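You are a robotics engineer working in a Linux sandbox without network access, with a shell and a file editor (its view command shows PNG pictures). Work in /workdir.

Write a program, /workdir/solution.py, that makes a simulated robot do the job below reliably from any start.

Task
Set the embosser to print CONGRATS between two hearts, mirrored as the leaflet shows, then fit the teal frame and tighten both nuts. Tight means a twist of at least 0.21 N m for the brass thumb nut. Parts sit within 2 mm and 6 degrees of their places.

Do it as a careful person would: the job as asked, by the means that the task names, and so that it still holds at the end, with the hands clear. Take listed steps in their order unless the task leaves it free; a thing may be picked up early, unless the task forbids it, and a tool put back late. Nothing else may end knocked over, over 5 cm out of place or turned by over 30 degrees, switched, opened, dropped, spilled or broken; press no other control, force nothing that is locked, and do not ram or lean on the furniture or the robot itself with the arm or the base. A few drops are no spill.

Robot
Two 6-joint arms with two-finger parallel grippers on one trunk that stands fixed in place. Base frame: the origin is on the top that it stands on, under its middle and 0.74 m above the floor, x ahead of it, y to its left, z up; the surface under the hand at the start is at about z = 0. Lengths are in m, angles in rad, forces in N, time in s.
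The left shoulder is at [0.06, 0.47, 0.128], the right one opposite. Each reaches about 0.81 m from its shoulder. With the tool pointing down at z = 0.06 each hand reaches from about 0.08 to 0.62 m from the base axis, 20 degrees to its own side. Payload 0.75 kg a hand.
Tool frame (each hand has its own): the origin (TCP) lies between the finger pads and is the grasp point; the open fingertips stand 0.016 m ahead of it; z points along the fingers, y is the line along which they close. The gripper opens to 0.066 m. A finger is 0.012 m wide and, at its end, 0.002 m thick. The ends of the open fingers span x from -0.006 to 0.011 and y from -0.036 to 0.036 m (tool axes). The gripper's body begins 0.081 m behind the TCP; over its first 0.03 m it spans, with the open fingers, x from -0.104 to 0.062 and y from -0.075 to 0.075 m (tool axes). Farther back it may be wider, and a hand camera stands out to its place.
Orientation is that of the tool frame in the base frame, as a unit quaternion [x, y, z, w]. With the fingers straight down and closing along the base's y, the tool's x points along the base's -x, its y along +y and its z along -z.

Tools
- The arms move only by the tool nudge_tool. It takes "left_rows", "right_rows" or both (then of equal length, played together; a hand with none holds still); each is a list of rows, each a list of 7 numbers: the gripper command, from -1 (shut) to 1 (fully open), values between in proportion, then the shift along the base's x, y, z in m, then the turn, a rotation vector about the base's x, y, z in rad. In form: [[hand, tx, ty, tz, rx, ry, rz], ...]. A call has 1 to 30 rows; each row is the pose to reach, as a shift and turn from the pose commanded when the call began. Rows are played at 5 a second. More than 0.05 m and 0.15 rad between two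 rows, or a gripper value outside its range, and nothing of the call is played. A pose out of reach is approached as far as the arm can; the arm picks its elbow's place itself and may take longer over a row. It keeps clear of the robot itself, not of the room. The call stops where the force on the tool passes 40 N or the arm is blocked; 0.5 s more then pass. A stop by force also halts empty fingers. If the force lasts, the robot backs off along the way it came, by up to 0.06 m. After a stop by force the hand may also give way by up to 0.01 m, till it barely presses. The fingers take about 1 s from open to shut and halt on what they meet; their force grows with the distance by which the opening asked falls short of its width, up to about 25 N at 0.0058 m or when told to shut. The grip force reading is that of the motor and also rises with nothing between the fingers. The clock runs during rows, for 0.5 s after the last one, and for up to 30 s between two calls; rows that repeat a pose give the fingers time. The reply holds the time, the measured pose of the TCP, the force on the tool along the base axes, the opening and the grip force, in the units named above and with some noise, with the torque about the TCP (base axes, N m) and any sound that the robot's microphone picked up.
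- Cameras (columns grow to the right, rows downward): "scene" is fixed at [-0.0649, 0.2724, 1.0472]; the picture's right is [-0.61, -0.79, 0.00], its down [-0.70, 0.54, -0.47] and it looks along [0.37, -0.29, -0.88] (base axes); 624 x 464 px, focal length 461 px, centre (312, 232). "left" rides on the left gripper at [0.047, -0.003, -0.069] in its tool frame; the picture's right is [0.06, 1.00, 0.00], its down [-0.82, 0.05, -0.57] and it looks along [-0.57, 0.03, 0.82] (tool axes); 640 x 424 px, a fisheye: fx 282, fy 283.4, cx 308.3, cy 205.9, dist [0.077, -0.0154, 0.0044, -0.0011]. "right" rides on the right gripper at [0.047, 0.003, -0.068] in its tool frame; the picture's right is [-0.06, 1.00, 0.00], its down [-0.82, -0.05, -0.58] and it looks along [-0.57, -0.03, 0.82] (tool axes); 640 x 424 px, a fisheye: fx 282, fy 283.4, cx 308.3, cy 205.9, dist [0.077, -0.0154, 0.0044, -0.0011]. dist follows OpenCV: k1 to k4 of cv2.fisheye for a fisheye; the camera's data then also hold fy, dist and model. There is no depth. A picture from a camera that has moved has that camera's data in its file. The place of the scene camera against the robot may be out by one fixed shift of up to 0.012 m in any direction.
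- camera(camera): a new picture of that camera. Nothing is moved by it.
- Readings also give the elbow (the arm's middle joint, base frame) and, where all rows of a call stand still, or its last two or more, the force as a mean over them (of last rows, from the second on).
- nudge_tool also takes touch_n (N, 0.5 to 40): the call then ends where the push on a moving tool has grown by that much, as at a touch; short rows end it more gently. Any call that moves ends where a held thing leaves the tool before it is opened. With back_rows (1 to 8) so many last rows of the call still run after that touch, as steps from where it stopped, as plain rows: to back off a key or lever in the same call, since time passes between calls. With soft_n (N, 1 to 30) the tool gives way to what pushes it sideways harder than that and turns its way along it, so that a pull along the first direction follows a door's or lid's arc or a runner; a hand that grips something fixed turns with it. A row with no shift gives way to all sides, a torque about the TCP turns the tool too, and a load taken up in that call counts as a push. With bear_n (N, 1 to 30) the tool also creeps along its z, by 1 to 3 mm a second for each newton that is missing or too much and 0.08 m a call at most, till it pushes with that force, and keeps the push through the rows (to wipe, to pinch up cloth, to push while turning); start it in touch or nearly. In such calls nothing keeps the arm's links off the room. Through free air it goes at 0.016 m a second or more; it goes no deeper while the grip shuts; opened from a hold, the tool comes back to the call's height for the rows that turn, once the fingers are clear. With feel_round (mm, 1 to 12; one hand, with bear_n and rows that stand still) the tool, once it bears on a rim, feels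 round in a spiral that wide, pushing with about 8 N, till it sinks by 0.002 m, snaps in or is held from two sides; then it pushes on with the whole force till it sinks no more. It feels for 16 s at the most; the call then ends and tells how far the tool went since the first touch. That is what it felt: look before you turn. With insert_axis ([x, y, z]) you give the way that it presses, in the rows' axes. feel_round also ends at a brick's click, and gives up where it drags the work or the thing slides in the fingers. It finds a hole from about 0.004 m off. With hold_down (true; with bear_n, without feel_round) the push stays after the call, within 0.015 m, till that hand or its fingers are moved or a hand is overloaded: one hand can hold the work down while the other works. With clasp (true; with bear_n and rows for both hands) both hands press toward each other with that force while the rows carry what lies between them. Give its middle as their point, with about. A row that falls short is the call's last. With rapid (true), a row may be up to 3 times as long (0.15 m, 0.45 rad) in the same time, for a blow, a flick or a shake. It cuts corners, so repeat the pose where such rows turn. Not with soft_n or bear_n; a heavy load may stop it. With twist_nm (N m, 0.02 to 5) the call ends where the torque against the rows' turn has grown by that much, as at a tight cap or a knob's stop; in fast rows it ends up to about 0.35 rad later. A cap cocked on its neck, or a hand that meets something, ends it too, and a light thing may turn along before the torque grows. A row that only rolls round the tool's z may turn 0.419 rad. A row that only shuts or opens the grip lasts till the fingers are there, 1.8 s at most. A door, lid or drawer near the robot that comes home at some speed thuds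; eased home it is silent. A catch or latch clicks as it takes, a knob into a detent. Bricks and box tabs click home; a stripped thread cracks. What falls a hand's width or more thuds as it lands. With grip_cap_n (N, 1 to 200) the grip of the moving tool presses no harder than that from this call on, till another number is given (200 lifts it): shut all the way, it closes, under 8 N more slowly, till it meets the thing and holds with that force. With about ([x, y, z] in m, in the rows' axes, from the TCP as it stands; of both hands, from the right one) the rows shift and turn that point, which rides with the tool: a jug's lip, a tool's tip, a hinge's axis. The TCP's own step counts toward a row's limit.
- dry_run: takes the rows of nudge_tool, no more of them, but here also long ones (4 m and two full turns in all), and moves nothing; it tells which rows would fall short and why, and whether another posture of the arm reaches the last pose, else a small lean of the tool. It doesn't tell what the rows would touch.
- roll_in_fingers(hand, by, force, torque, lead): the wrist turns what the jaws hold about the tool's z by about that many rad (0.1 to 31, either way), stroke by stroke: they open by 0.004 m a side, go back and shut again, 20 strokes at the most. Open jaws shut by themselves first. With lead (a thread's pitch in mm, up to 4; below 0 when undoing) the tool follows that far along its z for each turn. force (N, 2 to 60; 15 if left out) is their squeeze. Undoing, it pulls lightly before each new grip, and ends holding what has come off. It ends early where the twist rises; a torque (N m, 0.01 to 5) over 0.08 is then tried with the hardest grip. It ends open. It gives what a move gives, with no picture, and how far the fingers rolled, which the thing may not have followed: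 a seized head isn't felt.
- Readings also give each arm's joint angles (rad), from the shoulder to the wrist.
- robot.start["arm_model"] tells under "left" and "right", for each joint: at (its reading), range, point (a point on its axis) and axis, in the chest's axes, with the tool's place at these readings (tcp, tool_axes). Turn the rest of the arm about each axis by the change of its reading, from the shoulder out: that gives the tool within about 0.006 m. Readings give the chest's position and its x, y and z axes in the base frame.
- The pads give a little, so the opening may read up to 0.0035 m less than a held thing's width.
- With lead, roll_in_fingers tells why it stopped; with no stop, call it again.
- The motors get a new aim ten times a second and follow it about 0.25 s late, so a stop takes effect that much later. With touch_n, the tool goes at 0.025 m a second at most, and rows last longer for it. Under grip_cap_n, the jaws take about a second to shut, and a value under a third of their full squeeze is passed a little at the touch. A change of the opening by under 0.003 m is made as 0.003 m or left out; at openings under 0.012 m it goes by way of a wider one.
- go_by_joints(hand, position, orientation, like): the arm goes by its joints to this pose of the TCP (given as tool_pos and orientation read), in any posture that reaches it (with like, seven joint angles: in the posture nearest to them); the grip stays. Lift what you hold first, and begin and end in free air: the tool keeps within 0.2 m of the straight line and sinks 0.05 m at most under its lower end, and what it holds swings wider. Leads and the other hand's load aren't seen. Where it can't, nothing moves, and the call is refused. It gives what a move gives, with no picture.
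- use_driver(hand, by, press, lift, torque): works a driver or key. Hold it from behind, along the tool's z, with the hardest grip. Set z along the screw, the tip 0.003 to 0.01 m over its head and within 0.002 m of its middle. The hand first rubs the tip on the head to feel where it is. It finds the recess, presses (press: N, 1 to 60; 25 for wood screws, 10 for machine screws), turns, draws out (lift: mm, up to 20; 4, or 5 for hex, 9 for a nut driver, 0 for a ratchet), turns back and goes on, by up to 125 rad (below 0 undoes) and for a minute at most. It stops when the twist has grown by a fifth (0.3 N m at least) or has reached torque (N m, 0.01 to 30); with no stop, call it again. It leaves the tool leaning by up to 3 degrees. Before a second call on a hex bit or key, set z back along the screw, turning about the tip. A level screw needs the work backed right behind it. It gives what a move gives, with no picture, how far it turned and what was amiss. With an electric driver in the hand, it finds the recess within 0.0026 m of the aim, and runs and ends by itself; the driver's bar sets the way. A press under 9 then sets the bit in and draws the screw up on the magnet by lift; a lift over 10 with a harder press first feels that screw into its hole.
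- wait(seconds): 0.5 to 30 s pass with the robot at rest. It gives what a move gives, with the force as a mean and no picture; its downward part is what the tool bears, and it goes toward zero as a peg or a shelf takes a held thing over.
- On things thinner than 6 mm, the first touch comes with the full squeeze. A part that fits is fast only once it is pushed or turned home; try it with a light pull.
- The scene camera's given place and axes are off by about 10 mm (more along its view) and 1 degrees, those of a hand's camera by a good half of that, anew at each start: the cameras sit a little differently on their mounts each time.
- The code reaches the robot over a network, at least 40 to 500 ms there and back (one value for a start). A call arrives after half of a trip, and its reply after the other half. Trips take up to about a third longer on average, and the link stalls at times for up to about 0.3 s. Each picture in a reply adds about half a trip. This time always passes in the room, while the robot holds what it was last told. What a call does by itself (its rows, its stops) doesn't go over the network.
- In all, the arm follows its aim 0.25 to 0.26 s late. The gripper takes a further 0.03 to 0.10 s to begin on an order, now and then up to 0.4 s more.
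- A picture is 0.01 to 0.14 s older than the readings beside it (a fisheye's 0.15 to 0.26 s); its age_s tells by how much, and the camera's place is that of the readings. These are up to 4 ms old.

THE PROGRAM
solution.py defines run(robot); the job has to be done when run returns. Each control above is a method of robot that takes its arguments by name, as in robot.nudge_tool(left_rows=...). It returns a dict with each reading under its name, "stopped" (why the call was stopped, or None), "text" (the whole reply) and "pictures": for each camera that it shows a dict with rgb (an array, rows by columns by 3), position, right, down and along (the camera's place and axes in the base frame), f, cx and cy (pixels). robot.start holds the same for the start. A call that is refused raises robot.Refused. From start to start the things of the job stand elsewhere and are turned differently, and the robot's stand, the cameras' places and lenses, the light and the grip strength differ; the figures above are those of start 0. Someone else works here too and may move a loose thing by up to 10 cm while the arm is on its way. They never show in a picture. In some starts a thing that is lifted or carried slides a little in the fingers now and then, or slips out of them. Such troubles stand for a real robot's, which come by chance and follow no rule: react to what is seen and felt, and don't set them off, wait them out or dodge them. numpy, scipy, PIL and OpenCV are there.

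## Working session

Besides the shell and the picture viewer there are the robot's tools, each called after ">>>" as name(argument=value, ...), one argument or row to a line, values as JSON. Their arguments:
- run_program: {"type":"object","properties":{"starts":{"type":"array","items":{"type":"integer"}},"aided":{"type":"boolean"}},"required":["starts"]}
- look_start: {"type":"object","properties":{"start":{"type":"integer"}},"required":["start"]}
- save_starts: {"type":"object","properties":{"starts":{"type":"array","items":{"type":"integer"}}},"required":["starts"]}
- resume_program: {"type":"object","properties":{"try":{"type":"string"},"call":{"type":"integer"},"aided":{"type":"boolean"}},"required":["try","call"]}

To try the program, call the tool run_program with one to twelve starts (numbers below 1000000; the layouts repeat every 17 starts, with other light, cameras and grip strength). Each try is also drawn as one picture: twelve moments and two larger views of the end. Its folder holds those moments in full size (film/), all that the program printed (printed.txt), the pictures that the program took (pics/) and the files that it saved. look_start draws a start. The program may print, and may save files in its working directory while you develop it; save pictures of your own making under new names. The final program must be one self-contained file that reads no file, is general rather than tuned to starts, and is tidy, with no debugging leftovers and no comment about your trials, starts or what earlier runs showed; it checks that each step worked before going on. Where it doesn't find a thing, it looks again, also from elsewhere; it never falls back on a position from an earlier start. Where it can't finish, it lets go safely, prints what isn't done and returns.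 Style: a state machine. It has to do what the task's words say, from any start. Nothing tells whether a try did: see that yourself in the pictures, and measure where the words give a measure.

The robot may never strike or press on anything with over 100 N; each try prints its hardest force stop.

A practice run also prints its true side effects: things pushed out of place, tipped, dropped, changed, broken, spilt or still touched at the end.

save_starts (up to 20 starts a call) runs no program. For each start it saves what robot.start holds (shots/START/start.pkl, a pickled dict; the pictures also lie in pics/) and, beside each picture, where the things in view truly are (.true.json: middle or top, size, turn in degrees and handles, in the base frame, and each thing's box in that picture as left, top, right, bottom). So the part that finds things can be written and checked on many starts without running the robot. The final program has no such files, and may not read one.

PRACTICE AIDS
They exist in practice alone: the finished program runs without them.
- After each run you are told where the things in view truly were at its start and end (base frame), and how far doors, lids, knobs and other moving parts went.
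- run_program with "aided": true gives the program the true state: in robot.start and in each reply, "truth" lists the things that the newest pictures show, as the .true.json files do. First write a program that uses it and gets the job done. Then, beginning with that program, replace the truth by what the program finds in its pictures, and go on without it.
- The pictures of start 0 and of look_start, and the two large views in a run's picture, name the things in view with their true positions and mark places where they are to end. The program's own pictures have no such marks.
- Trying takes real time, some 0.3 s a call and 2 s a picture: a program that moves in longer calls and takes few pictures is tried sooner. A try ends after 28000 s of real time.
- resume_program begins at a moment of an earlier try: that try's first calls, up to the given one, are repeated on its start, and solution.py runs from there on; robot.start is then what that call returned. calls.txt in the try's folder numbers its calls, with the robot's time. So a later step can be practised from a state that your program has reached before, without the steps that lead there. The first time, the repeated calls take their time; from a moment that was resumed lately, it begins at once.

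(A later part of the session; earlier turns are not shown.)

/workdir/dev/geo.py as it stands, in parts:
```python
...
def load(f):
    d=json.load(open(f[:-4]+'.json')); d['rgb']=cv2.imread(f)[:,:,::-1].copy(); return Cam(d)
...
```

```bash
cd /workdir && cat src/f_scene.py dev/rec.py dev/t_survey.py
```

```text
# ---------------------------------------------------------------- finding things

def corners(box):
    B, lo, hi = box
    return apply(B, list(itertools.product(*zip(lo, hi))))


class View:
    """A picture of a hand camera, with that hand's fingers masked out."""

    def __init__(self, arm, rgb):
        self.arm, self.photo = arm, Photo(rgb, arm.lens)
        hulls = [apply(arm.pose(), hull) for hull in finger_hulls(arm.opening)]
        self.fingers = self.silhouette(hulls, 2)
        self.photo.clear &= ~self.fingers

    def eye(self):
        return self.arm.camera.position()

    def pixels(self, points):
        return self.arm.lens.project(apply(inv(self.arm.camera.pose()), points))

    def silhouette(self, hulls, margin):
        mask = np.zeros(self.arm.lens.shape, np.uint8)
        for hull in hulls:
            dense = np.linspace(hull[:, None], hull[None], 8).reshape(-1, 3)
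            cv2.fillConvexPoly(mask, cv2.convexHull(np.round(self.pixels(dense)).astype(np.int32)), 1)
        return cv2.dilate(mask, np.ones((2 * margin + 1,) * 2, np.uint8)) > 0

    def sharpness(self, points):
        """Pixels to the millimetre on a level surface, along its foreshortened way."""
        way = self.eye() - points
        return self.arm.lens.f[0] * MM * way[..., 2] / np.sum(way ** 2, -1)

    def on_level(self, rays, z):
        rays = rays @ self.arm.camera.pose()[:3, :3].T
        eye = self.eye()
        return eye + rays * ((z - eye[2]) / np.minimum(rays[..., 2:], -0.05))

    def blobs(self, channel, threshold, skip=None):
        """For each patch of colour: the rays of its core, and whether all of it is in sight."""
        value = cv2.GaussianBlur(self.photo.channels[channel], (0, 0), 0.8)
        clear = self.photo.clear if skip is None else self.photo.clear & ~skip
        inner = cv2.erode(clear.astype(np.uint8), np.ones((3, 3), np.uint8), borderValue=0) > 0
        count, labels, stats, _ = cv2.connectedComponentsWithStats(((value > threshold) & clear).astype(np.uint8))
        for label in np.flatnonzero(stats[1:, 4] > 25) + 1:
            u, v, w, h = stats[label, :4]
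            window = np.s_[v:v + h, u:u + w]
            core = labels[window] == label
            core &= value[window] > 0.45 * np.percentile(value[window][core], 90)
            yield self.arm.lens.grid[window][core], bool(inner[window][core].all())

    def sweep(self, outline, low, high, yaws, cell):
        """The poses on the table, between two corners, at which the outline best agrees with the picture."""
        rows = outline.rows[outline.rows[:, 6:8].any(1)]
        pad = math.ceil(np.linalg.norm(rows[:, :2], axis=1).max() / cell) + 1
        nx, ny = np.ceil(np.subtract(high, low) / cell).astype(int)
        grid = (np.moveaxis(np.mgrid[-pad:nx + pad, -pad:ny + pad, :1], 0, -1)[:, :, 0]) * cell + np.r_[low, 0]
        heights, slopes = rows[:, 2].round(2), {}
        for z in np.unique(heights):
            uv = self.pixels(grid + z * UP)
            slope = np.array(np.gradient(cv2.GaussianBlur(self.photo.sample("light", uv), (0, 0), 0.7)))
            slopes[z] = slope / (np.hypot(*slope) + 0.03) * self.photo.shows(uv)
        found = []
        for yaw in yaws:
            R, score = rot(UP * yaw), np.zeros((nx, ny), np.float32)
            for row, z in zip(rows, heights):
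                i, j = np.round((R @ row[:3])[:2] / cell).astype(int) + pad
                rising, part = unit((R @ row[6:9])[:2]), slopes[z][:, i:i + nx, j:j + ny]
                score += rising[0] * part[0] + rising[1] * part[1]
            i, j = np.unravel_index(score.argmax(), score.shape)
            found.append((score[i, j], flat(low[0] + i * cell, low[1] + j * cell, yaw)))
        return [T for _, T in sorted(found, key=lambda entry: -entry[0])]


def extent(points):
    """Middle, short side, long side and the long side's direction of the rectangle round some points."""
    middle, sides, angle = cv2.minAreaRect((points[:, :2] / MM).astype(np.float32))
    return mm(*middle), min(sides) * MM, max(sides) * MM, (angle + 90 * (sides[1] > sides[0])) * DEG


def across_the_table(T):
    """The same pose of a symmetric bar, with its x axis to the robot's right."""
    return T if T[1, 0] < 0 else T @ flat(0, 0, math.pi)


class Scene:
    """The things on the table, as the hand cameras have seen them."""

    YAWS = np.arange(48) * 7.5 * DEG

    def __init__(self, robot):
        self.belief = Belief()
        self.arms = [Arm(robot, side, self.belief) for side in ("right", "left")]
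        self.glyphs = {letter: Glyph(letter) for letter in STROKES}
        self.templates = np.array([[standard(glyph.drawn(1.15 * Glyph.PATCH @ rot(UP * yaw) + glyph.middle))
                                    for yaw in self.YAWS] for glyph in self.glyphs.values()])
        self.nut_outline = nut_outline()
        self.rail = self.frame = self.leaflet = None
        self.parts = []                     # tiles and nuts
        self.clutter = []                   # boxes round other things that may stand tall
        for arm in self.arms:
            self.measure_mount(arm, robot.start["pictures"][arm.side]["rgb"])

    def things(self):
        return [thing for thing in (self.rail, self.frame, self.leaflet, *self.parts) if thing]

    def loose(self):
        return [part for part in self.parts if part.carrier is None]

    # -- following known things

    def measure_mount(self, arm, rgb):
        fingers = Thing(self.belief, "fingers", finger_outline(arm.opening), np.eye(4), anyhow(0.2 * MM, 0.002), arm)
        T, H = self.belief.expect(fingers, arm.camera)
        fit = fit_outline(Photo(rgb, arm.lens), fingers.outline, T, H @ self.belief.cov @ H.T, starts=500)
        if fit and fit.share > 0.5:
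            self.belief.absorb(fingers, arm.camera, fit)

    def blockers(self, view, T, but=None):
        """The boxes of other things that may hide something at T, in its axes."""
        if but is not None and but.carrier is view.arm:
            return []
        near = [thing for thing in self.things() if thing is not but and
                (thing not in self.parts or but not in self.parts or
                 np.linalg.norm(thing.position() - T[:3, 3]) < 0.12)]
        return moved_boxes([box for thing in near if thing is not self.rail for box in thing.boxes()], inv(T))

    def fit(self, view, thing, extra=0.0, starts=40):
        T, H = self.belief.expect(thing, view.arm.camera)
        cov = 2 * H @ self.belief.cov @ H.T + anyhow(0.15 * MM, 0.001) + extra
        return fit_outline(view.photo, thing.outline, T, cov, self.blockers(view, thing.pose(), thing), starts=starts)

    def track(self, view, thing, share=0.55, count=30, starts=40):
        """Measures a thing near where it is believed to be; tells whether it was there."""
        fit = self.fit(view, thing, starts=starts)
        if not fit or fit.share < share or fit.count < count:
            return None
        self.belief.absorb(thing, view.arm.camera, fit)
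        return fit

    def _best_of(self, view, thing, guesses, cov, share, count):
        """Puts the thing at the guess that fits best, if any fits well."""
        before, fits = thing.pose(), []
        for guess in guesses:
            thing.put(guess, cov)
            fits.append((self.fit(view, thing, starts=300), guess))
        fits = [(fit, guess) for fit, guess in fits if fit and fit.share > share and fit.count > count]
        if not fits:
            thing.put(before, cov)
            return False
        fit, guess = max(fits, key=lambda entry: entry[0].count * entry[0].share)
        thing.put(guess, 4 * cov)
        self.belief.absorb(thing, view.arm.camera, fit)
        self.track(view, thing)
        return True

    # -- finding the large things

    def find_frame(self, view):
        guesses = []
        for rays, whole in view.blobs("teal", 0.3):
            middle, width, length, yaw = extent(view.on_level(rays, FRAME_HEIGHT))
            if 0.03 < width < 0.085 and 0.22 < length < 0.42:
                slack = 0 if whole else max(0.32 - length, 0) / 2
                guesses += [across_the_table(flat(*middle, yaw) @ shift(x)) for x in {-slack, 0, slack}]
        frame = self.frame or Thing(self.belief, "frame", frame_outline(), np.eye(4), np.eye(6))
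        if self._best_of(view, frame, guesses, on_table(0.02, 0.06), 0.65, 80):
            self.frame = frame
            return True
        return False

    def find_rail(self, view):
        rail = self.rail or Thing(self.belief, "rail", rail_outline(), np.eye(4), np.eye(6))
        best = view.sweep(rail.outline, (0.1, -0.5), (0.58, 0.2), np.arange(-120, -59, 2) * DEG, 2 * MM)[0]
        guesses = [best @ shift(k * POCKET_PITCH) for k in (-1, 0, 1)]
        if self._best_of(view, rail, guesses, on_table(3 * MM, 0.02), 0.65, 100):
            self.rail = rail
            return True
        return False

    def find_leaflet(self, view):
        leaflet = self.leaflet or Thing(self.belief, "leaflet", leaflet_outline(), np.eye(4), np.eye(6))
        behind = max(self.rail.position()[0], self.frame.position()[0]) + 0.025
        best = view.sweep(leaflet.outline, (behind, -0.45), (behind + 0.15, 0.15), np.arange(-102, -77, 2) * DEG, 4 * MM)
        if self._best_of(view, leaflet, best[:1], spread(*mm(8, 4, 1), 0.03, 0.002, 0.02), 0.6, 45):
            self.leaflet = leaflet

    # -- finding tiles and nuts

    def _try_pose(self, view, outline, T, turn_sigma):
        """Fits a part that stands at about T; gives the fit and the pose that it finds."""
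        camera = view.arm.camera.pose()
        reach = np.linalg.norm(T[:3, 3] - camera[:3, 3])
        cov = spread(*np.array([0.008, 0.008, 0.005]) * (reach + 0.08), 0.006, 0.006, turn_sigma)
        near = [box for thing in self.parts if 0.015 < np.linalg.norm(thing.position() - T[:3, 3]) < 0.07
                for box in thing.boxes()]
        fit = fit_outline(view.photo, outline, inv(camera) @ T, cov, moved_boxes(near, inv(T)), starts=12)
        return fit, fit and camera @ fit.T

    def _read_tile(self, view, points, z):
        middle = points.mean(0)
        scores = self.templates @ standard(view.photo.sample("red", view.pixels(middle + 1.15 * Glyph.PATCH)))
        best = None
        for index in np.argsort(-scores.max(1))[:3]:
            if scores[index].max() < max(0.55, scores.max() - 0.1):
                break
            glyph = list(self.glyphs.values())[index]
            guess = flat(*middle[:2], self.YAWS[scores[index].argmax()], z) @ shift(*-glyph.middle)
            fit, T = self._try_pose(view, glyph.outline, guess, 0.12)
            if fit and glyph.letter == "O":
                fit, T = max((self._try_pose(view, glyph.outline, guess @ flat(0, 0, turn * DEG), 0.15)
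                              for turn in range(0, 180, 22)), key=lambda entry: entry[0].count if entry[0] else 0)
            if fit and fit.share_of(BODY) > 0.3:
                likeness = glyph.likeness(view.photo, fit.T)
                if likeness > 0.75 and (best is None or likeness > best[0]):
                    best = likeness, glyph.letter, glyph.outline, fit, T
        return best

    def _read_nut(self, view, points, z):
        middle = extent(points)[0]
        fit, T = self._try_pose(view, self.nut_outline, flat(*middle, 0, z), 0.001)
        if fit and fit.share_of(BODY) > 0.6 and fit.share_of(BORE) > 0.5:
            return fit.share, "nut", self.nut_outline, fit, T
        return None

    def _supports(self, view, ray, height):
        """The heights at which a part that is seen along this ray may stand."""
        heights = [0.0]
        for thing, top, half in ((self.rail, RAIL_TOP, mm(165, 32)), (self.frame, FRAME_HEIGHT, mm(163, 26))):
            if thing and thing.carrier not in self.arms:
                z = thing.position()[2] + top
                if np.all(np.abs(apply(inv(thing.pose()), view.on_level(ray, z + height))[:2]) < half):
                    heights += [z, POCKET_FLOOR] if thing is self.rail else [z]
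        return heights

    def _in_plain_sight(self, view, points, but=None):
        boxes = [box for thing in self.things() if thing is not but for box in thing.boxes()] + self.clutter
        return view.photo.shows(view.pixels(points)) & ~hidden(points, view.eye(), boxes, 2 * MM)

    def find_parts(self, view):
        """Updates the loose tiles and nuts from a picture: new ones, moved ones and ones that have gone."""
        skip = view.silhouette([corners(box) for thing in self.things() if thing.carrier or thing is self.leaflet
                                for box in thing.boxes() if thing is not self.frame or thing.carrier is view.arm], 2)
        unseen = self.loose()
        for channel, threshold, height, (least, most), read in (("red", 0.16, 25.3 * MM, mm(7, 26), self._read_tile),
                                                               ("gold", 0.45, 12 * MM, mm(20, 48), self._read_nut)):
            for rays, whole in view.blobs(channel, threshold, skip):
                sightings = []
                for z in self._supports(view, rays.mean(0), height):
                    points = view.on_level(rays, z + height)
                    _, width, length, _ = extent(points)
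                    sharpness = view.sharpness(points.mean(0))
                    if whole and least < width and length < most and sharpness > 0.6:
                        sightings.append(read(view, points, z))
                sightings = [sighting for sighting in sightings if sighting]
                if sightings:
                    part = self._note(view, *max(sightings, key=lambda entry: entry[0] + entry[3].share))
                    unseen = [other for other in unseen if other is not part]
        for part in unseen:
            rim = corners((part.pose(), mm(-14, -14, 18), mm(14, 14, 27)))
            if view.sharpness(part.position()) > max(0.8, 0.7 * part.quality) and \
                    self._in_plain_sight(view, rim, part).all():
                self.parts.remove(part)

    def _note(self, view, score, kind, outline, fit, T):
        quality = score * view.sharpness(T[:3, 3])
        known = [part for part in self.loose() if np.linalg.norm((part.position() - T[:3, 3])[:2]) < 0.014]
        part = known[0] if known else Thing(self.belief, kind, outline, T, np.eye(6))
        if not known:
            self.parts.append(part)
        period = 1e-3 if kind == "nut" else math.pi if kind in SAME_UPSIDE_DOWN else 2 * math.pi
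        turn = yaw_of(inv(part.pose()) @ T)
        part.local = part.local @ flat(0, 0, round(turn / period) * period)
        step = pose_to_step(inv(part.pose()) @ T)
        same = known and part.kind == kind and abs(step[5]) < 0.25
        if same and np.linalg.norm(step[:3]) < 2 * MM + 2 * MM / min(quality, part.quality):
            part.doubt(on_table(0.3 * MM, 0.02))
        elif quality > min(0.85 * part.quality, 1.2) or same:
            part.kind, part.outline, part.quality = kind, outline, 0.0
            z = T[2, 3] if T[2, 3] > 5 * MM else 0.0
            part.put(flat(*T[:2, 3], yaw_of(T), z), on_table(0.01, 0.2) + spread(0, 0, z / 10, 0, 0, 0))
        else:
            return part
        part.quality = max(part.quality, quality)
        self.belief.absorb(part, view.arm.camera, fit)
        return part

    def find_clutter(self, view):
        skip = view.silhouette([corners(box) for box in self.leaflet.boxes()], 4) if self.leaflet else None
        for rays, _ in view.blobs("gold", 0.33, skip):
            points = view.on_level(rays, 0.03)
            points = points[(view.eye()[2] - 0.03 > 0.65 * np.linalg.norm(points - view.eye(), axis=1)) &
                            np.all((points[:, :2] > TABLE[0]) & (points[:, :2] < TABLE[1]), 1)]
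            if len(points) > 50:
                middle, width, length, yaw = extent(points)
                if width > 0.04 and length > 0.06:
                    self.clutter.append((flat(*middle, yaw), np.array([-length / 2, -width / 2, 0]),
                                         np.array([length / 2, width / 2, 0.115])))


TABLE = np.array([[0.0, -0.58], [0.66, 0.32]])      # the part of the top that is searched


# ---- development recorder
import pickle, time, traceback
np.set_printoptions(precision=3, suppress=True, linewidth=200)
class Recorder:
    def __init__(s, robot):
        s._r = robot; s.start = robot.start; s.Refused = robot.Refused; s.log = [("start", {}, robot.start)]; s.truth = {}; s.clock = 0
        s._truth(robot.start)
    def _truth(s, r):
        s.now = r.get("truth", [])
    def __getattr__(s, name):
        f = getattr(s._r, name)
        def call(**k):
            r = f(**k); s.clock = r.get("clock", s.clock)
            c = dict(r); c["pictures"] = {n: {**p, "rgb": cv2.imencode(".png", p["rgb"])[1]} for n, p in r.get("pictures", {}).items()}
            s.log.append((name, k, c))
            if r.get("truth"): s._truth(r)
            return r
        return call
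    def save(s):
        if not getattr(s._r, "offline", False): pickle.dump(s.log, open("log.pkl", "wb"))

def goto(scene, arm, q, opening=FULL_OPENING):
    arm.follow(Room(scene, arm).route(q, opening))
def run(robot):
    robot = Recorder(robot)
    try:
        scene = Scene(robot); R, L = scene.arms
        print("mounts", [pose_to_step(inv(a.given_mount) @ a.camera.local) * 1e3 for a in scene.arms])
        def look(arm):
            t = time.process_time(); v = View(arm, arm.snap())
            for name in ("frame", "rail"):
                th = getattr(scene, name)
                if th: f = scene.track(v, th, starts=150); print("  ", name, f and (f.count, round(f.share, 2)), end="")
                elif name == "frame" or scene.frame: print("  find", name, getattr(scene, "find_" + name)(v), end="")
            if scene.rail:
                if not scene.leaflet: scene.find_leaflet(v)
                else: scene.track(v, scene.leaflet)
                scene.find_parts(v); scene.find_clutter(v)
            print("  t %.1f" % (time.process_time() - t), "".join(p.kind[0] for p in scene.parts), arm.error[:6] / DEG)
            return v
        for arm, x, y, d in [(R, .39, -.17, .36), (R, .3, -.15, .27), (R, .18, -.1, .27), (R, .06, -.2, .27), (R, .2, -.35, .27), (R, .35, -.42, .27), (R, .46, -.47, .27), (R, .57, -.47, .27), (None, 0, 0, 0),
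                             (L, .36, -.05, .3), (L, .22, .1, .27), (L, .36, .15, .27), (L, .5, .13, .27), (L, .08, .12, .27)]:
            if arm is None: goto(scene, R, R.solve(flat(.3, -.45, 0, .27) @ DOWN)); continue
            q = Room(scene, arm).vantage(np.array([x, y, 0]), d, [0])
            if q is None: print("no vantage", x, y); continue
            goto(scene, arm, q); print(arm.side, x, y, "miss", (arm.q - q) * 1e3); look(arm)
        goto(scene, L, L.solve(flat(.3, .45, 0, .27) @ DOWN))
        for t in scene.things(): print(t.kind, t.position(), round(yaw_of(t.pose()) / DEG, 1), round(t.quality, 2))
        print([(B[:2, 3], hi) for B, lo, hi in scene.clutter])
        for p in [p for p in scene.parts if p.kind in "GPRC♥AT"][:5]:
            T = p.pose() @ shift(-.04, 0, .06) @ DOWN; q = R.solve(T)
            if q is None or Room(scene, R).clearance([T], .066) < .005: continue
            goto(scene, R, q); print(p.kind, "miss", (R.q - q) * 1e3); look(R)
        # precision of small moves
        base = scene.rail.pose() @ shift(0, 0, .075) @ DOWN
        goto(scene, R, R.solve(base)); look(R); rng = np.random.default_rng(0)
        for k in range(24):
            T = shift(*(rng.normal(size=3) * (.0015, .0015, 0 if k % 3 else .005))) @ base
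            for j in range(2):
                R.glide(T); print(k, j, "miss", (R.pose()[:3, 3] - T[:3, 3]) * 1e3, rotvec(R.pose()[:3, :3] @ T[:3, :3].T) * 1e3, R.friction[:, 1] * 1e3)
            if k % 6 == 0:
                a = inv(scene.rail.pose()) @ R.pose(); look(R); print("   picture moved it by", pose_to_step(inv(a) @ inv(scene.rail.pose()) @ R.pose()) * 1e3)
    except Exception: traceback.print_exc(file=__import__("sys").stdout)
    finally: robot.save()
```

>>> run_program(
  starts=[0,2,14],
  aided=true,
)

```text
start 0: the program ran to its end; ended at 38 s after 15 calls; force stops 1, the hardest at 46 N; side effects: none; picture: runs/005_start0/film.png
truly, at the start (base frame, m): embosser rail middle [0.312, -0.127, 0.021], turned -89.0 degrees; heart tile middle [0.224, -0.059, 0.013], turned 88.0 degrees; letter c tile middle [0.252, 0.169, 0.013], turned -141.0 degrees; letter o tile middle [0.213, -0.189, 0.013], turned -85.0 degrees; letter n tile middle [0.226, 0.067, 0.013], turned 113.0 degrees; letter g tile middle [0.25, 0.225, 0.013], turned -159.0 degrees; letter r tile middle [0.17, -0.336, 0.013], turned -38.0 degrees; letter a tile middle [0.094, -0.205, 0.013], turned -20.0 degrees; letter t tile middle [0.166, -0.389, 0.013], turned -26.0 degrees; letter s tile middle [0.145, -0.136, 0.013], turned -135.0 degrees; heart tile middle [0.103, 0.011, 0.013], turned -133.0 degrees; clamp frame middle [0.4, -0.142, 0.005], turned -88.0 degrees; brass thumb nut middle [0.292, 0.106, 0.009], turned -1.0 degrees; brass thumb nut middle [0.277, -0.343, 0.009], turned -9.0 degrees; paper crimper leaflet middle [0.539, 0.475, 0.133], turned -90.0 degrees; hand wheel middle [0.403, 0.475, 0.014], turned 90.0 degrees
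truly, at the end (base frame, m): embosser rail middle [0.312, -0.127, 0.021], turned -89.0 degrees; heart tile middle [0.224, -0.059, 0.013], turned 88.0 degrees; letter c tile middle [0.252, 0.169, 0.013], turned -141.0 degrees; letter o tile middle [0.213, -0.189, 0.013], turned -85.0 degrees; letter n tile middle [0.226, 0.067, 0.013], turned 113.0 degrees; letter g tile middle [0.25, 0.225, 0.013], turned -159.0 degrees; letter r tile middle [0.17, -0.336, 0.013], turned -38.0 degrees; letter a tile middle [0.094, -0.205, 0.013], turned -20.0 degrees; letter t tile middle [0.166, -0.389, 0.013], turned -26.0 degrees; letter s tile middle [0.145, -0.136, 0.013], turned -135.0 degrees; heart tile middle [0.103, 0.011, 0.013], turned -133.0 degrees; clamp frame middle [0.4, -0.142, 0.005], turned -88.0 degrees; brass thumb nut middle [0.292, 0.106, 0.009], turned -1.0 degrees; brass thumb nut middle [0.277, -0.343, 0.009], turned -9.0 degrees; paper crimper leaflet middle [0.539, 0.475, 0.133], turned -90.0 degrees; hand wheel middle [0.403, 0.475, 0.014], turned 90.0 degrees
mounts [array([-0.318, -0.849,  4.53 , -5.407, 12.078, -1.557]), array([  1.801,  -1.255,   0.458,  -2.345,  -3.391, -10.11 ])]
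right 0.39 -0.17 miss [ 6.144 15.444 -8.591  6.35  16.354  6.755]
  find frame True  find rail True  t 4.9  [ 1.25   0.204 -0.379 -1.825 -0.322  2.734]
right 0.3 -0.15 miss [  5.594 -11.5    19.884  -3.513 -32.84    8.421]
   frame (120, 1.0)   rail (236, 0.91)  t 0.2 NP [ 0.492  0.58  -0.878 -2.27   0.983 -2.455]
right 0.18 -0.1 miss [ -2.211   6.479 -11.512  -3.177  12.133  -3.258]
   frame (173, 1.0)   rail (172, 0.95)  t 0.4 NPSREO♥ [ 0.565  0.386 -0.591 -2.033  1.332 -3.116]
right 0.06 -0.2 miss [ 6.18  -9.168 -1.576 -3.168  4.998 11.724]
   frame (172, 0.96)   rail (186, 0.94)  t 0.5 NPSREO♥A♥ [ 0.481  0.556 -0.919 -1.92   1.699 -2.927]
right 0.2 -0.35 miss [ -9.058 -15.276   2.036 -21.737   1.577 -13.278]
   frame (45, 0.98)   rail (87, 0.84)  t 0.5 NPSREO♥A♥Tn [ 0.64   0.454 -0.797 -2.12   1.559 -2.867]
right 0.35 -0.42 miss [ -8.46    8.323  11.629   6.006 -12.034 -11.679]
   frame (153, 0.99)   rail (132, 0.97)  t 0.3 NPSREO♥A♥Tn [ 0.723  0.383 -0.708 -2.167  1.461 -2.802]
right 0.46 -0.47 miss [-3.027  4.277  7.374  6.817 -5.894 -3.232]
   frame (55, 1.0)   rail None  t 0.2 NPSREO♥A♥Tn [ 0.729  0.363 -0.681 -2.155  1.433 -2.788]
Traceback (most recent call last):
  File "solution.py", line 1231, in run
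    goto(scene, arm, q); print(arm.side, x, y, "miss", (arm.q - q) * 1e3); look(arm)
    ~~~~^^^^^^^^^^^^^^^
  File "solution.py", line 1208, in goto
    arm.follow(Room(scene, arm).route(q, opening))
    ~~~~~~~~~~^^^^^^^^^^^^^^^^^^^^^^^^^^^^^^^^^^^^
  File "solution.py", line 722, in follow
    self._play(aims[first:first + 22])
    ~~~~~~~~~~^^^^^^^^^^^^^^^^^^^^^^^^
  File "solution.py", line 693, in _play
    raise Interrupted(reply["stopped"] or f"the {self.side} arm fell short")
<run_path>.Interrupted: stopped in row 7 (right hand): the force on the tool passed its limit at 46 N (the readings are from after the stop); the commanded pose is now the measured one

start 2: the program ran to its end; ended at 170 s after 98 calls; force stops 0; side effects: none; picture: runs/005_start2/film.png
truly, at the start (base frame, m): embosser rail middle [0.401, -0.161, 0.021], turned -99.0 degrees; heart tile middle [0.242, 0.044, 0.013], turned 11.0 degrees; letter c tile middle [0.24, -0.204, 0.013], turned 9.0 degrees; letter o tile middle [0.504, -0.404, 0.013], turned -119.0 degrees; letter n tile middle [0.56, 0.083, 0.013], turned -43.0 degrees; letter g tile middle [0.217, -0.058, 0.013], turned 122.0 degrees; letter r tile middle [0.414, -0.444, 0.013], turned -101.0 degrees; letter a tile middle [0.306, -0.225, 0.013], turned -9.0 degrees; letter t tile middle [0.38, -0.38, 0.013], turned -116.0 degrees; letter s tile middle [0.463, 0.088, 0.013], turned 12.0 degrees; heart tile middle [0.331, -0.462, 0.013], turned 115.0 degrees; clamp frame middle [0.493, -0.195, 0.005], turned -90.0 degrees; brass thumb nut middle [0.505, 0.053, 0.009], turned -86.0 degrees; brass thumb nut middle [0.516, -0.474, 0.009], turned 28.0 degrees; spacer sleeve middle [0.479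, 0.184, 0.066], turned -90.0 degrees; brass bush middle [0.417, 0.184, 0.027], turned -90.0 degrees
truly, at the end (base frame, m): embosser rail middle [0.401, -0.161, 0.021], turned -99.0 degrees; heart tile middle [0.242, 0.044, 0.013], turned 11.0 degrees; letter c tile middle [0.24, -0.204, 0.013], turned 9.0 degrees; letter o tile middle [0.504, -0.404, 0.013], turned -119.0 degrees; letter n tile middle [0.56, 0.083, 0.013], turned -43.0 degrees; letter g tile middle [0.217, -0.058, 0.013], turned 122.0 degrees; letter r tile middle [0.414, -0.444, 0.013], turned -101.0 degrees; letter a tile middle [0.306, -0.225, 0.013], turned -9.0 degrees; letter t tile middle [0.38, -0.38, 0.013], turned -116.0 degrees; letter s tile middle [0.463, 0.088, 0.013], turned 12.0 degrees; heart tile middle [0.331, -0.462, 0.013], turned 115.0 degrees; clamp frame middle [0.493, -0.195, 0.005], turned -90.0 degrees; brass thumb nut middle [0.505, 0.053, 0.009], turned -86.0 degrees; brass thumb nut middle [0.516, -0.474, 0.009], turned 28.0 degrees; letter e tile middle [0.288, -0.315, 0.013], turned -86.0 degrees; fondant embosser leaflet middle [0.648, -0.211, 0.133], turned -90.0 degrees
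7, 0.98)  t 0.2 EATC♥G♥RPOnSNn [ 0.271  0.098 -0.639  2.079 -2.348 -0.558]
   picture moved it by [-1.067 -1.001  0.034  1.412  0.215  1.485]
13 0 miss [ 0.326 -0.108  0.42 ] [ 1.511 -3.674 -2.771] [ 3.483 12.953  8.516  2.     2.     4.609]
13 1 miss [-0.122 -0.828  0.704] [ 1.358  1.931 -3.601] [ 3.483 13.323  8.771  2.     2.     4.699]
14 0 miss [ 0.171 -1.506 -0.567] [-0.301  4.244 -0.919] [ 4.298 13.335  9.006  2.384  2.     5.578]
14 1 miss [-0.037 -0.079 -0.828] [-2.008 -2.315 -0.972] [ 4.127 13.335  9.225  2.     2.     5.076]
15 0 miss [ 0.476 -0.053  0.957] [ 2.573 -0.989  0.092] [ 4.215 13.011  9.176  2.     2.009  5.182]
15 1 miss [-0.494 -0.684  0.23 ] [-2.339  4.027  0.465] [ 4.284 13.003  9.419  2.215  2.009  5.326]
16 0 miss [-1.128 -0.113 -0.924] [-4.167  6.097 -1.124] [ 4.436 12.662  9.541  2.288  3.046  5.673]
16 1 miss [-0.143 -0.59  -1.086] [-3.222 -1.771  4.341] [ 4.555 12.687  9.139  2.     2.695  5.326]
17 0 miss [-0.214  0.721  0.622] [ 1.039 -3.889 -3.089] [ 4.101 12.456  9.06   2.462  2.485  4.112]
17 1 miss [0.084 0.311 0.856] [ 3.983  0.622 -3.185] [ 3.885 12.786  8.927  2.     2.536  4.31 ]
18 0 miss [-0.047 -0.237 -0.543] [ 0.905  2.898 -0.772] [ 4.168 12.786  8.985  2.635  2.499  4.31 ]
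18 1 miss [0.501 0.34  0.864] [0.518 0.15  0.948] [ 4.228 12.949  8.985  2.715  2.499  4.62 ]
   frame (52, 1.0)   rail (168, 0.98)  t 0.2 EATC♥G♥RPOnSNn [ 0.268  0.088 -0.624  2.081 -2.351 -0.563]
   picture moved it by [-0.938 -1.136  0.267  2.632 -1.125  0.311]
19 0 miss [2.292 0.443 0.644] [ 1.845 -5.348  0.518] [ 3.867 12.447  8.985  2.363  2.228  4.339]
19 1 miss [-0.864  0.643  0.804] [-1.948  0.66   3.398] [ 3.369 12.371  9.444  2.626  2.     4.419]
20 0 miss [0.437 0.495 0.325] [-1.803  0.73   3.551] [ 3.369 12.767 10.243  2.76   2.938  4.803]
20 1 miss [-0.336  0.708  0.506] [ 3.407  0.257 -3.769] [ 3.369 12.635 10.224  2.431  2.8    4.425]
21 0 miss [0.14  0.12  0.633] [ 1.403 -7.037  2.784] [ 3.138 13.643 11.506  2.     2.8    4.425]
21 1 miss [0.086 0.534 0.437] [-0.411  1.118  0.175] [ 3.263 13.393 10.805  2.     2.     4.425]
22 0 miss [-1.065  0.223 -0.843] [ 0.925  0.597 -0.719] [ 3.467 13.533 11.394  2.     2.513  4.83 ]
22 1 miss [ 0.162 -0.275 -0.58 ] [ 1.505 -0.992 -0.111] [ 3.368 13.605 11.727  2.083  2.976  4.708]
23 0 miss [ 0.492 -1.511 -0.815] [-2.394  3.296  0.33 ] [ 4.083 13.908 11.578  2.083  3.458  5.571]
23 1 miss [-0.578  0.236  0.636] [ 1.463 -2.572  1.526] [ 3.871 13.411 11.578  2.083  3.047  5.535]

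start 14: the program ran to its end; ended at 37 s after 15 calls; force stops 1, the hardest at 45 N; side effects: none; picture: runs/005_start14/film.png
truly, at the start (base frame, m): embosser rail middle [0.295, -0.153, 0.021], turned -90.0 degrees; heart tile middle [0.161, -0.185, 0.013], turned -8.0 degrees; letter c tile middle [0.229, -0.344, 0.013], turned 136.0 degrees; letter o tile middle [0.217, -0.181, 0.013], turned 24.0 degrees; letter n tile middle [0.187, 0.06, 0.013], turned 120.0 degrees; letter g tile middle [0.424, 0.093, 0.013], turned 23.0 degrees; letter r tile middle [0.189, -0.131, 0.013], turned -25.0 degrees; letter a tile middle [0.22, -0.036, 0.013], turned -98.0 degrees; letter t tile middle [0.161, -0.36, 0.013], turned 125.0 degrees; letter s tile middle [0.146, -0.012, 0.013], turned 141.0 degrees; heart tile middle [0.388, 0.137, 0.013], turned -110.0 degrees; clamp frame middle [0.398, -0.163, 0.005], turned -88.0 degrees; brass thumb nut middle [0.287, 0.092, 0.009], turned 128.0 degrees; brass thumb nut middle [0.395, -0.399, 0.009], turned -142.0 degrees; spacer sleeve middle [0.379, 0.234, 0.066], turned -90.0 degrees; brass bush middle [0.317, 0.234, 0.027], turned -90.0 degrees
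truly, at the end (base frame, m): embosser rail middle [0.295, -0.153, 0.021], turned -90.0 degrees; heart tile middle [0.161, -0.185, 0.013], turned -8.0 degrees; letter c tile middle [0.229, -0.344, 0.013], turned 136.0 degrees; letter o tile middle [0.217, -0.181, 0.013], turned 24.0 degrees; letter n tile middle [0.187, 0.06, 0.013], turned 120.0 degrees; letter g tile middle [0.424, 0.093, 0.013], turned 23.0 degrees; letter r tile middle [0.189, -0.131, 0.013], turned -25.0 degrees; letter a tile middle [0.22, -0.036, 0.013], turned -98.0 degrees; letter t tile middle [0.161, -0.36, 0.013], turned 125.0 degrees; letter s tile middle [0.146, -0.012, 0.013], turned 141.0 degrees; heart tile middle [0.388, 0.137, 0.013], turned -110.0 degrees; clamp frame middle [0.398, -0.163, 0.005], turned -88.0 degrees; brass thumb nut middle [0.287, 0.092, 0.009], turned 128.0 degrees; brass thumb nut middle [0.395, -0.399, 0.009], turned -142.0 degrees; spacer sleeve middle [0.379, 0.234, 0.066], turned -90.0 degrees; brass bush middle [0.317, 0.234, 0.027], turned -90.0 degrees
mounts [array([-1.113, -2.316, -1.984, -9.534,  4.174,  8.476]), array([  1.022,   1.241,  -7.837,  -3.889, -10.355,  -4.748])]
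right 0.39 -0.17 miss [ 4.291  1.292 16.633 13.816 -1.681  7.921]
  find frame True  find rail True  t 4.7 P [-2.158 -0.19  -0.12   3.474 -0.004 -2.504]
right 0.3 -0.15 miss [ -1.48    1.206  -5.445 -32.879 -14.032  -4.668]
   frame (119, 1.0)   rail (245, 0.94)  t 0.2 PC [-2.173 -0.338  0.282  3.951 -0.16  -1.619]
right 0.18 -0.1 miss [-0.965  1.412 -0.785  2.654  3.397  2.483]
   frame (152, 1.0)   rail (148, 0.91)  t 0.4 PCS♥NREAO [-2.242 -0.138 -0.001  4.263  0.178 -0.708]
right 0.06 -0.2 miss [  9.878  -6.792 -12.636  -1.979   8.261   7.267]
   frame (200, 1.0)   rail (213, 0.96)  t 0.4 PCS♥NREAO [-2.252  0.013 -0.264  4.327  0.402 -0.336]
right 0.2 -0.35 miss [-13.005 -16.052   5.77    2.226  12.823 -15.424]
   frame (62, 0.97)   rail (106, 0.92)  t 0.5 PCS♥NREAOT [-2.275  0.077 -0.357  4.299  0.493 -0.266]
right 0.35 -0.42 miss [ -4.127  24.409  -4.874   9.193 -13.573  -6.786]
   frame (158, 0.98)   rail (113, 0.95)  t 0.2 PCS♥NREAOTn [-2.222  0.039 -0.318  4.235  0.463 -0.329]
right 0.46 -0.47 miss [ 1.705  5.819 -0.377  3.68   5.749  8.46 ]
   frame (67, 1.0)   rail None  t 0.2 PCS♥NREAOTn [-2.214  0.025 -0.292  4.226  0.412 -0.344]
Traceback (most recent call last):
  File "solution.py", line 1231, in run
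    goto(scene, arm, q); print(arm.side, x, y, "miss", (arm.q - q) * 1e3); look(arm)
    ~~~~^^^^^^^^^^^^^^^
  File "solution.py", line 1208, in goto
    arm.follow(Room(scene, arm).route(q, opening))
    ~~~~~~~~~~^^^^^^^^^^^^^^^^^^^^^^^^^^^^^^^^^^^^
  File "solution.py", line 722, in follow
    self._play(aims[first:first + 22])
    ~~~~~~~~~~^^^^^^^^^^^^^^^^^^^^^^^^
  File "solution.py", line 693, in _play
    raise Interrupted(reply["stopped"] or f"the {self.side} arm fell short")
<run_path>.Interrupted: stopped in row 7 (right hand): the force on the tool passed its limit at 45 N (the readings are from after the stop); the commanded pose is now the measured one
```

View /workdir/runs/005_start0/film.png

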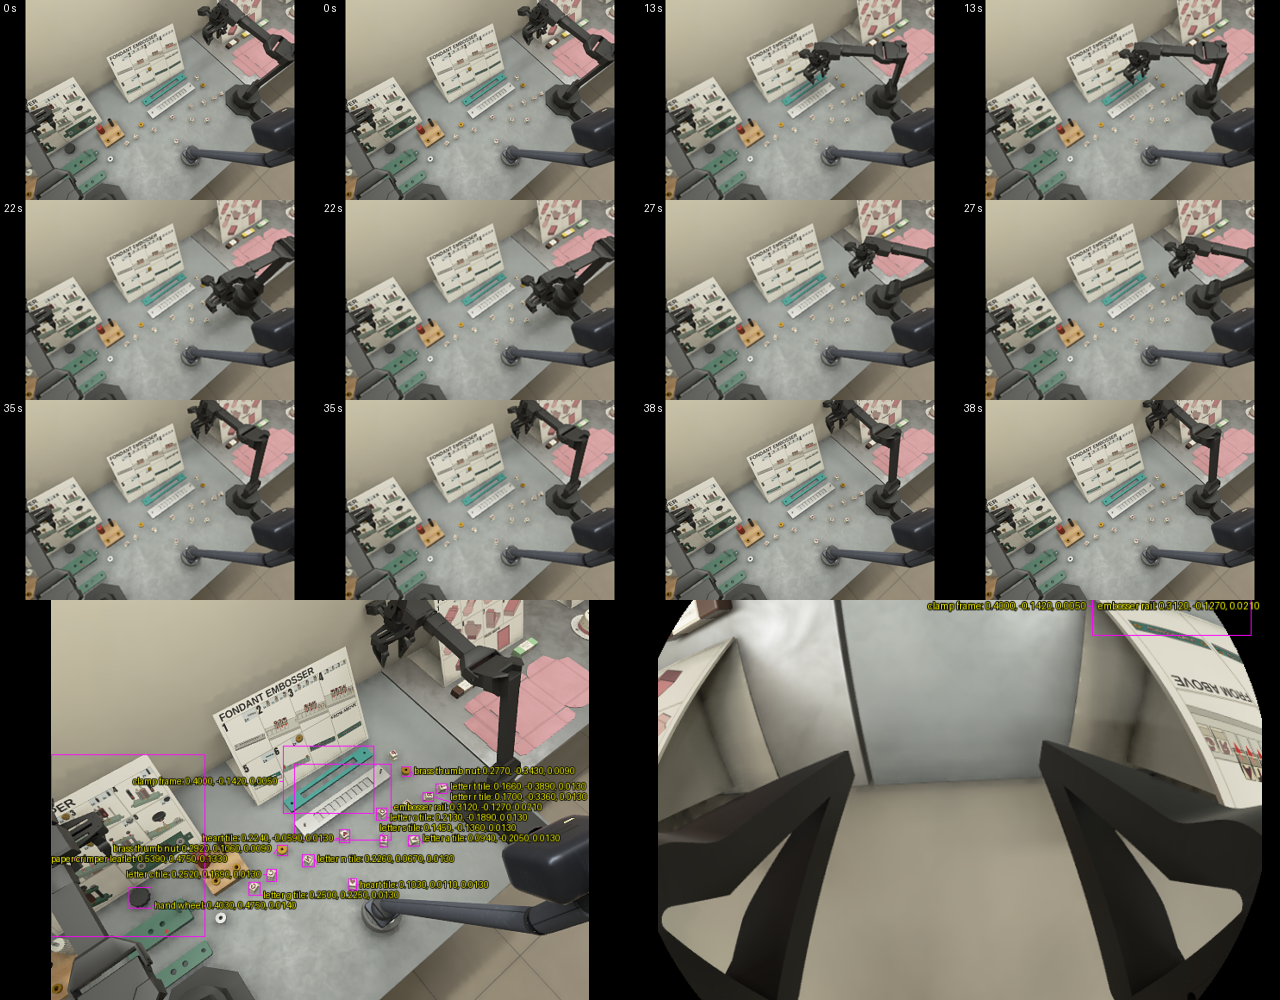

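```bash
cd /workdir && head -c 5000 runs/005_start2/printed.txt; cat > dev/showlog.py <<'E'
import pickle,sys,numpy as np
np.set_printoptions(precision=4,suppress=True,linewidth=200)
log=pickle.load(open(sys.argv[1]+'/log.pkl','rb'))
a,b=int(sys.argv[2]),int(sys.argv[3])
for i,(n,k,r) in enumerate(log):
    if not a<=i<=b: continue
    print(i,n,{x:(v if 'rows' not in x else len(v)) for x,v in k.items()})
    for x,v in k.items():
        if 'rows' in x and len(sys.argv)>4: print(np.array(v))
    if n!='camera': print('   ',r.get('text','')[:900].replace('\n',' | '))
E
python3 dev/showlog.py runs/005_start0 13 15 rows
```

```text
mounts [array([ 6.745,  3.316,  4.363, -2.413,  5.349, -4.979]), array([-3.208,  3.392,  2.328,  6.262, -1.655,  2.572])]
right 0.39 -0.17 miss [-5.307  6.419  3.995 14.699  9.681 -5.315]
  find frame True  find rail True  t 4.9 EAT [ 0.48   0.439 -0.771  1.743 -3.65  -0.235]
right 0.3 -0.15 miss [  2.953  -4.167   7.658 -24.747 -26.472   5.375]
   frame (178, 1.0)   rail (163, 0.97)  t 0.5 EATC♥ [ 0.138  1.092 -1.957  2.271 -2.317 -0.125]
right 0.18 -0.1 miss [ 6.045 -4.001 -1.512  3.568  4.985  1.488]
   frame (194, 0.99)   rail (210, 0.84)  t 0.3 EATC♥G [ 0.045  0.736 -1.579  2.338 -1.981 -0.404]
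right 0.06 -0.2 miss [ 6.739 -9.242 -6.062 -3.712  5.123  7.634]
   frame (200, 1.0)   rail (192, 0.85)  t 0.2 EATC♥G [ 0.031  0.698 -1.529  2.352 -1.98  -0.401]
right 0.2 -0.35 miss [-20.93   -8.771  -3.395  -0.276  15.752 -18.681]
   frame (83, 0.98)   rail (46, 0.88)  t 0.2 EATC♥G♥ [ 0.064  0.48  -1.15   2.219 -2.072 -0.475]
right 0.35 -0.42 miss [  1.631  14.637   9.962   6.877 -12.771   3.979]
   frame None   rail (145, 0.95)  t 0.4 EATC♥G♥RPO [ 0.214  0.441 -1.089  2.146 -2.114 -0.552]
right 0.46 -0.47 miss [-2.278  5.978  3.006  4.766 -3.889 -0.753]
   frame (121, 0.98)   rail (84, 0.95)  t 0.3 EATC♥G♥RPO [ 0.249  0.408 -1.029  2.134 -2.154 -0.555]
right 0.57 -0.47 miss [ 0.465  5.071 -2.773 -0.348  1.735 -0.612]
   frame (47, 1.0)   rail None  t 0.3 EATC♥G♥RPOn [ 0.287  0.376 -0.986  2.118 -2.196 -0.544]
left 0.36 -0.05 miss [-1.701  4.83  -1.351 16.311 -2.626  2.704]
   frame (84, 0.98)   rail (196, 0.89)  t 0.2 EATC♥G♥RPOn [-1.485 -0.363  0.162  0.303  1.418 -1.782]
left 0.22 0.1 miss [  6.041 -15.696   5.071 -35.182  20.674   2.717]
   frame None   rail None  t 0.2 EATC♥G♥RPOn [-1.444 -0.287 -0.033  0.214  1.651 -1.707]
left 0.36 0.15 miss [-4.427  4.974 -3.414 10.058  0.5   -2.502]
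   frame None   rail (139, 1.0)  t 0.2 EATC♥G♥RPOnSN [-1.439 -0.289 -0.057  0.225  1.626 -1.747]
left 0.5 0.13 miss [ -1.149  -0.126  12.643   6.007 -21.608  -5.512]
   frame (133, 0.99)   rail (68, 0.91)  t 0.3 EATC♥G♥RPOnSNn [-1.385 -0.55   0.203  0.024  1.364 -1.831]
left 0.08 0.12 miss [  9.2    -5.051 -17.967 -19.409  14.353  19.048]
   frame (54, 0.93)   rail (42, 0.74)  t 0.2 EATC♥G♥RPOnSNn [-1.468 -0.534  0.178  0.161  1.42  -1.88 ]
rail [ 0.407 -0.153  0.   ] -98.2 0.0
frame [ 0.5   -0.186  0.   ] -89.3 0.0
leaflet [ 0.563 -0.209  0.   ] -89.2 0.0
E [ 0.296 -0.309  0.   ] -84.4 0.87
A [ 0.313 -0.219  0.   ] -8.4 0.96
T [ 0.39  -0.373 -0.   ] -114.9 0.97
C [ 0.246 -0.198 -0.   ] 9.8 0.98
♥ [ 0.245  0.05  -0.   ] 12.4 0.93
G [ 0.221 -0.053  0.   ] 122.0 0.88
♥ [ 0.341 -0.456 -0.   ] 116.0 1.04
R [ 0.424 -0.436  0.   ] -100.6 1.0
P [ 0.452 -0.392 -0.   ] -95.8 0.95
O [ 0.513 -0.395 -0.   ] -116.6 0.98
nut [ 0.526 -0.466 -0.   ] -0.0 1.08
S [ 0.466  0.097 -0.   ] 12.5 0.97
N [0.565 0.094 0.   ] 138.3 0.75
nut [ 0.509  0.063 -0.   ] -0.6 0.61
[(array([0.45 , 0.183]), array([0.045, 0.035, 0.115])), (array([0.424, 0.221]), array([0.054, 0.05 , 0.115])), (array([0.472, 0.241]), array([0.082, 0.071, 0.115])), (array([0.465, 0.253]), array([0.06 , 0.057, 0.115]))]
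A miss [ 10.175 -12.265  23.885  -2.369 -14.99    1.138]
   frame (114, 0.83)   rail (104, 0.79)  t 0.3 EATC♥G♥RPOnSNn [ 0.275  0.317 -0.908  2.126 -2.262 -0.515]
T miss [  8.736  13.678 -18.411 -16.036  20.23   19.5  ]
   frame None   rail (38, 1.0)  t 0.4 EATC♥G♥RPOnSNn [ 0.277  0.263 -0.805  2.071 -2.279 -0.512]
C miss [  0.11  -14.192  10.482   1.687 -14.677 -13.175]
   frame (165, 0.82)   rail (184, 0.85)  t 0.3 EATC♥G♥RPOnSNn [ 0.292  0.245 -0.792  2.069 -2.286 -0.488]
♥ miss [ -6.729   8.355  11.984 -13.972 -12.257  -1.673]
   frame (33, 0.57)   rail (49, 0.82)  t 0.2 EATC♥G♥RPOnSNn [ 0.288  0.181 -0.758  2.078 -2.301 -0.514]
G miss [ -8.723  15.799 -24.874  27.499  27.109 -10.226]
   frame None   rail None  t 0.1 EATC♥G♥RPOnSNn [ 0.288  0.153 -0.726  2.087 -2.304 -0.524]
   frame (54, 1.0)   rail (170, 1.0)  t 0.2 EATC♥G♥RPOnSNn [ 0.272  0.129 -0.687  2.092 -2.319 -0.552]
0 0 miss [-0.272  0.583 -1.58 ] [  0.399  -1.052 -11.868] [ 3.434  8.965 10.527  2.278  3.415  6.94 ]
0 1 miss [1.176 1.032 1.368] [ 2.445 -1.009  0.119] [ 3.406  9.892 10.056  2.278  3.208  6.741]
   frame (53, 1.0)   rail (168, 0.98)  t 0.2 EATC♥G♥RPOnSNn [ 0.269  0.117 -0.67   2.089 -2.333 -0.559]
   picture moved it by [-0.931 -1.007 -0.019  0.582  0.021 -0.555]
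1 0 miss [ 0.423 -1.268 -0.73 ] [-0.701 -1.981  1.479] [ 3.406 10.268  7.711  2.     2.     6.741]
1 1 miss [ 0.244 -0.092  0.757] [-1.785  5.824 -2.606] [4.102 9.779 5.91  2.    2.    6.724]
2 0 miss [ 0.541 -0.4   -0.458] [-1.71  -2.616 -1.763] [4.135 9.728 6.056 2.    2.    6.281]
2 1 miss [-0.293  0.329 -0.525] [0.94  0.332 0.714] [4.135 9.728 6.218 2.    2.424 6.155]
3 0 miss [ 0.375 -0.413 -1.56 ] [-0.853 -0.891  1.254] [ 4.186 10.159  5.499  2.     2.     6.293]
3 1 miss [-1.01  -1.196 -0.839] [-4.869  6.858 -3.323] [ 4.186 10.37   5.665  2.    Traceback (most recent call last):
  File "/workdir/dev/showlog.py", line 3, in <module>
    log=pickle.load(open(sys.argv[1]+'/log.pkl','rb'))
                    ~~~~^^^^^^^^^^^^^^^^^^^^^^^^^^^^^
FileNotFoundError: [Errno 2] No such file or directory: 'runs/005_start0/log.pkl'
```

```bash
cd /workdir && ls -la runs/005_start0 runs/005_start2 runs/004_start12; ls runs/005_start0/pics | head; cat runs/005_start0/calls.txt | head -30; cat dev/load_views.py; cat dev/exp_base.py
```

```text
runs/004_start12:
total 38556
drwxr-xr-x  4 agent agent     4096 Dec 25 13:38 .
drwxr-xr-x 10 agent agent     4096 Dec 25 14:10 ..
-rw-r--r--  1 agent agent     2939 Jan  1  1970 calls.txt
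drwxr-xr-x  2 agent agent     4096 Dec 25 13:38 film
-rw-r--r--  1 agent agent  1374073 Jan  1  1970 film.png
-rw-r--r--  1 agent agent 38067317 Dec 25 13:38 log.pkl
drwxr-xr-x  2 agent agent     4096 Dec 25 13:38 pics
-rw-r--r--  1 agent agent    11389 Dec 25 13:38 printed.txt
-rw-r--r--  1 agent agent     3090 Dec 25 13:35 solution.py

runs/005_start0:
total 1084
drwxr-xr-x  4 agent agent    4096 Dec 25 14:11 .
drwxr-xr-x 10 agent agent    4096 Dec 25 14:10 ..
-rw-r--r--  1 agent agent     276 Jan  1  1970 calls.txt
drwxr-xr-x  2 agent agent    4096 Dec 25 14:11 film
-rw-r--r--  1 agent agent 1023437 Jan  1  1970 film.png
drwxr-xr-x  2 agent agent    4096 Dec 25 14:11 pics
-rw-r--r--  1 agent agent    2054 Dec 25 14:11 printed.txt
-rw-r--r--  1 agent agent   59699 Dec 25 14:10 solution.py

runs/005_start2:
total 1416
drwxr-xr-x  4 agent agent    4096 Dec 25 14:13 .
drwxr-xr-x 10 agent agent    4096 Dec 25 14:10 ..
-rw-r--r--  1 agent agent    2010 Jan  1  1970 calls.txt
drwxr-xr-x  2 agent agent    4096 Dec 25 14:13 film
-rw-r--r--  1 agent agent 1352420 Jan  1  1970 film.png
drwxr-xr-x  2 agent agent    4096 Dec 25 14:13 pics
-rw-r--r--  1 agent agent    9501 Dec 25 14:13 printed.txt
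-rw-r--r--  1 agent agent   59699 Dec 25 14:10 solution.py
000_left.json
000_left.png
000_right.json
000_right.png
000_scene.json
000_scene.png
002_right.json
002_right.png
005_right.json
005_right.png
1 4.7 s nudge_tool
2 5.0 s camera
3 13.3 s nudge_tool
4 13.6 s camera
5 17.2 s nudge_tool
6 17.5 s camera
7 21.6 s nudge_tool
8 21.9 s camera
9 26.4 s nudge_tool
10 26.8 s camera
11 30.9 s nudge_tool
12 31.2 s camera
13 34.9 s nudge_tool
14 35.2 s camera
15 37.8 s nudge_tool
exec(open('/workdir/dev/geo2.py').read().split("if __name__")[0])
G,O,VV=pickle.load(open('dev/geo2.pkl','rb'))
V=[];TR={}
for s in (0,4,12):
    V+=views(f'004_start{s}',s)[0]
    L=pickle.load(open(f'runs/004_start{s}/log.pkl','rb')); tr={}
    for e in L:
        for t in e['r'].get('truth',[]):
            key=(t['name'],round(t['centre'][0],2),round(t['centre'][1],2))
            if not any(k[0]==key[0] and abs(k[1]-key[1])+abs(k[2]-key[2])<.03 for k in tr): tr[key]=t
    TR[s]=list(tr.values())
for v,w in zip(V,VV):
    v['fit']=w['fit']; v['pred']=w['pred']; ok=w['fit'] and w['fit']['count']>120
    v['C']=(w['true'] if ok else w['pred'])@v['M']; v['ok']=ok
    v['ph']=None; v['lens']=None
for s in (0,4,12):
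    L=[e for e in pickle.load(open(f'runs/004_start{s}/log.pkl','rb')) if e['kind']=='pic']
    for v,e in zip([v for v in V if v['s']==s],L): v['lens']=lens_of(e['r']['pictures'][e['h']])
def rectified(v,p,size=.05,n=360):
    """virtual pinhole view looking at p, with base z up"""
    eye=v['C'][:3,3]; z=unit(p-eye); x=unit(np.cross(z,UP)); y=np.cross(z,x)
    g=np.linspace(-size/2,size/2,n); P=p+g[None,:,None]*x+g[:,None,None]*y
    uv=v['lens'].project(apply(inv(v['C']),P)).astype(np.float32)
    def to(X):
        d=X-eye; d=d/(d@z)[...,None]*np.linalg.norm(p-eye)+eye-p
        return (np.stack([d@x,d@y],-1)+size/2)/size*(n-1)
    return cv2.remap(v['rgb'][:,:,::-1].copy(),uv[...,0],uv[...,1],cv2.INTER_CUBIC),to
import numpy as np, os, time, pickle, sys
from scipy.spatial.transform import Rotation as Ro
DOWN=np.array([[-1,0,0],[0,1,0],[0,0,-1.]])
def R(yaw=0,pitch=0,roll=0): return Ro.from_euler('z',yaw,degrees=True).as_matrix()@Ro.from_euler('y',-pitch,degrees=True).as_matrix()@Ro.from_euler('x',roll,degrees=True).as_matrix()@DOWN
class X:
    def __init__(s,robot):
        s.robot=robot; st=robot.start; s.last=st
        s.cmd={h:(np.array(st[h+'_tool_pos']),Ro.from_quat(st[h+'_orientation']).as_matrix()) for h in('left','right')}
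        s.log=[dict(kind='start',r=st)]; s.g={'left':1.,'right':1.}
        s.truth={t['name']:t for t in st.get('truth',[])}
    def move(s,h,p=None,R=None,g=None,hold=2,step=0.03,quiet=False,**k):
        p0,R0=s.cmd[h]
        if p is None: p=p0
        if R is None: R=R0
        if g is None: g=s.g[h]
        s.g[h]=g
        dp=np.array(p)-p0; rv=Ro.from_matrix(R@R0.T).as_rotvec()
        n=int(max(np.linalg.norm(dp)/step,np.linalg.norm(rv)/0.13))+1
        rows=[[g,*(dp*(i+1)/n),*(rv*(i+1)/n)] for i in range(n)]
        rows=[[float(x) for x in r] for r in rows+rows[-1:]*hold]
        r=s.robot.nudge_tool(**{h+'_rows':rows},**k); s.last=r
        s.cmd[h]=(np.array(p,float),R)
        s.log.append(dict(kind='move',h=h,p=np.array(p,float),R=R,r=r,g=g))
        if not quiet: print('move',h,np.round(p,4),'err mm',np.round((r[h+'_tool_pos']-np.array(p))*1000,1),np.round(np.degrees(Ro.from_matrix(Ro.from_quat(r[h+'_orientation']).as_matrix()@R.T).as_rotvec()),2),r['stopped'],r[h+'_wrist_force'],r[h+'_opening'],r['clock'])
        return r
    def pic(s,h):
        r=s.robot.camera(camera=h); s.log.append(dict(kind='pic',h=h,r=r,last=s.last)); return r
    def save(s): pickle.dump(s.log,open('log.pkl','wb'))
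```

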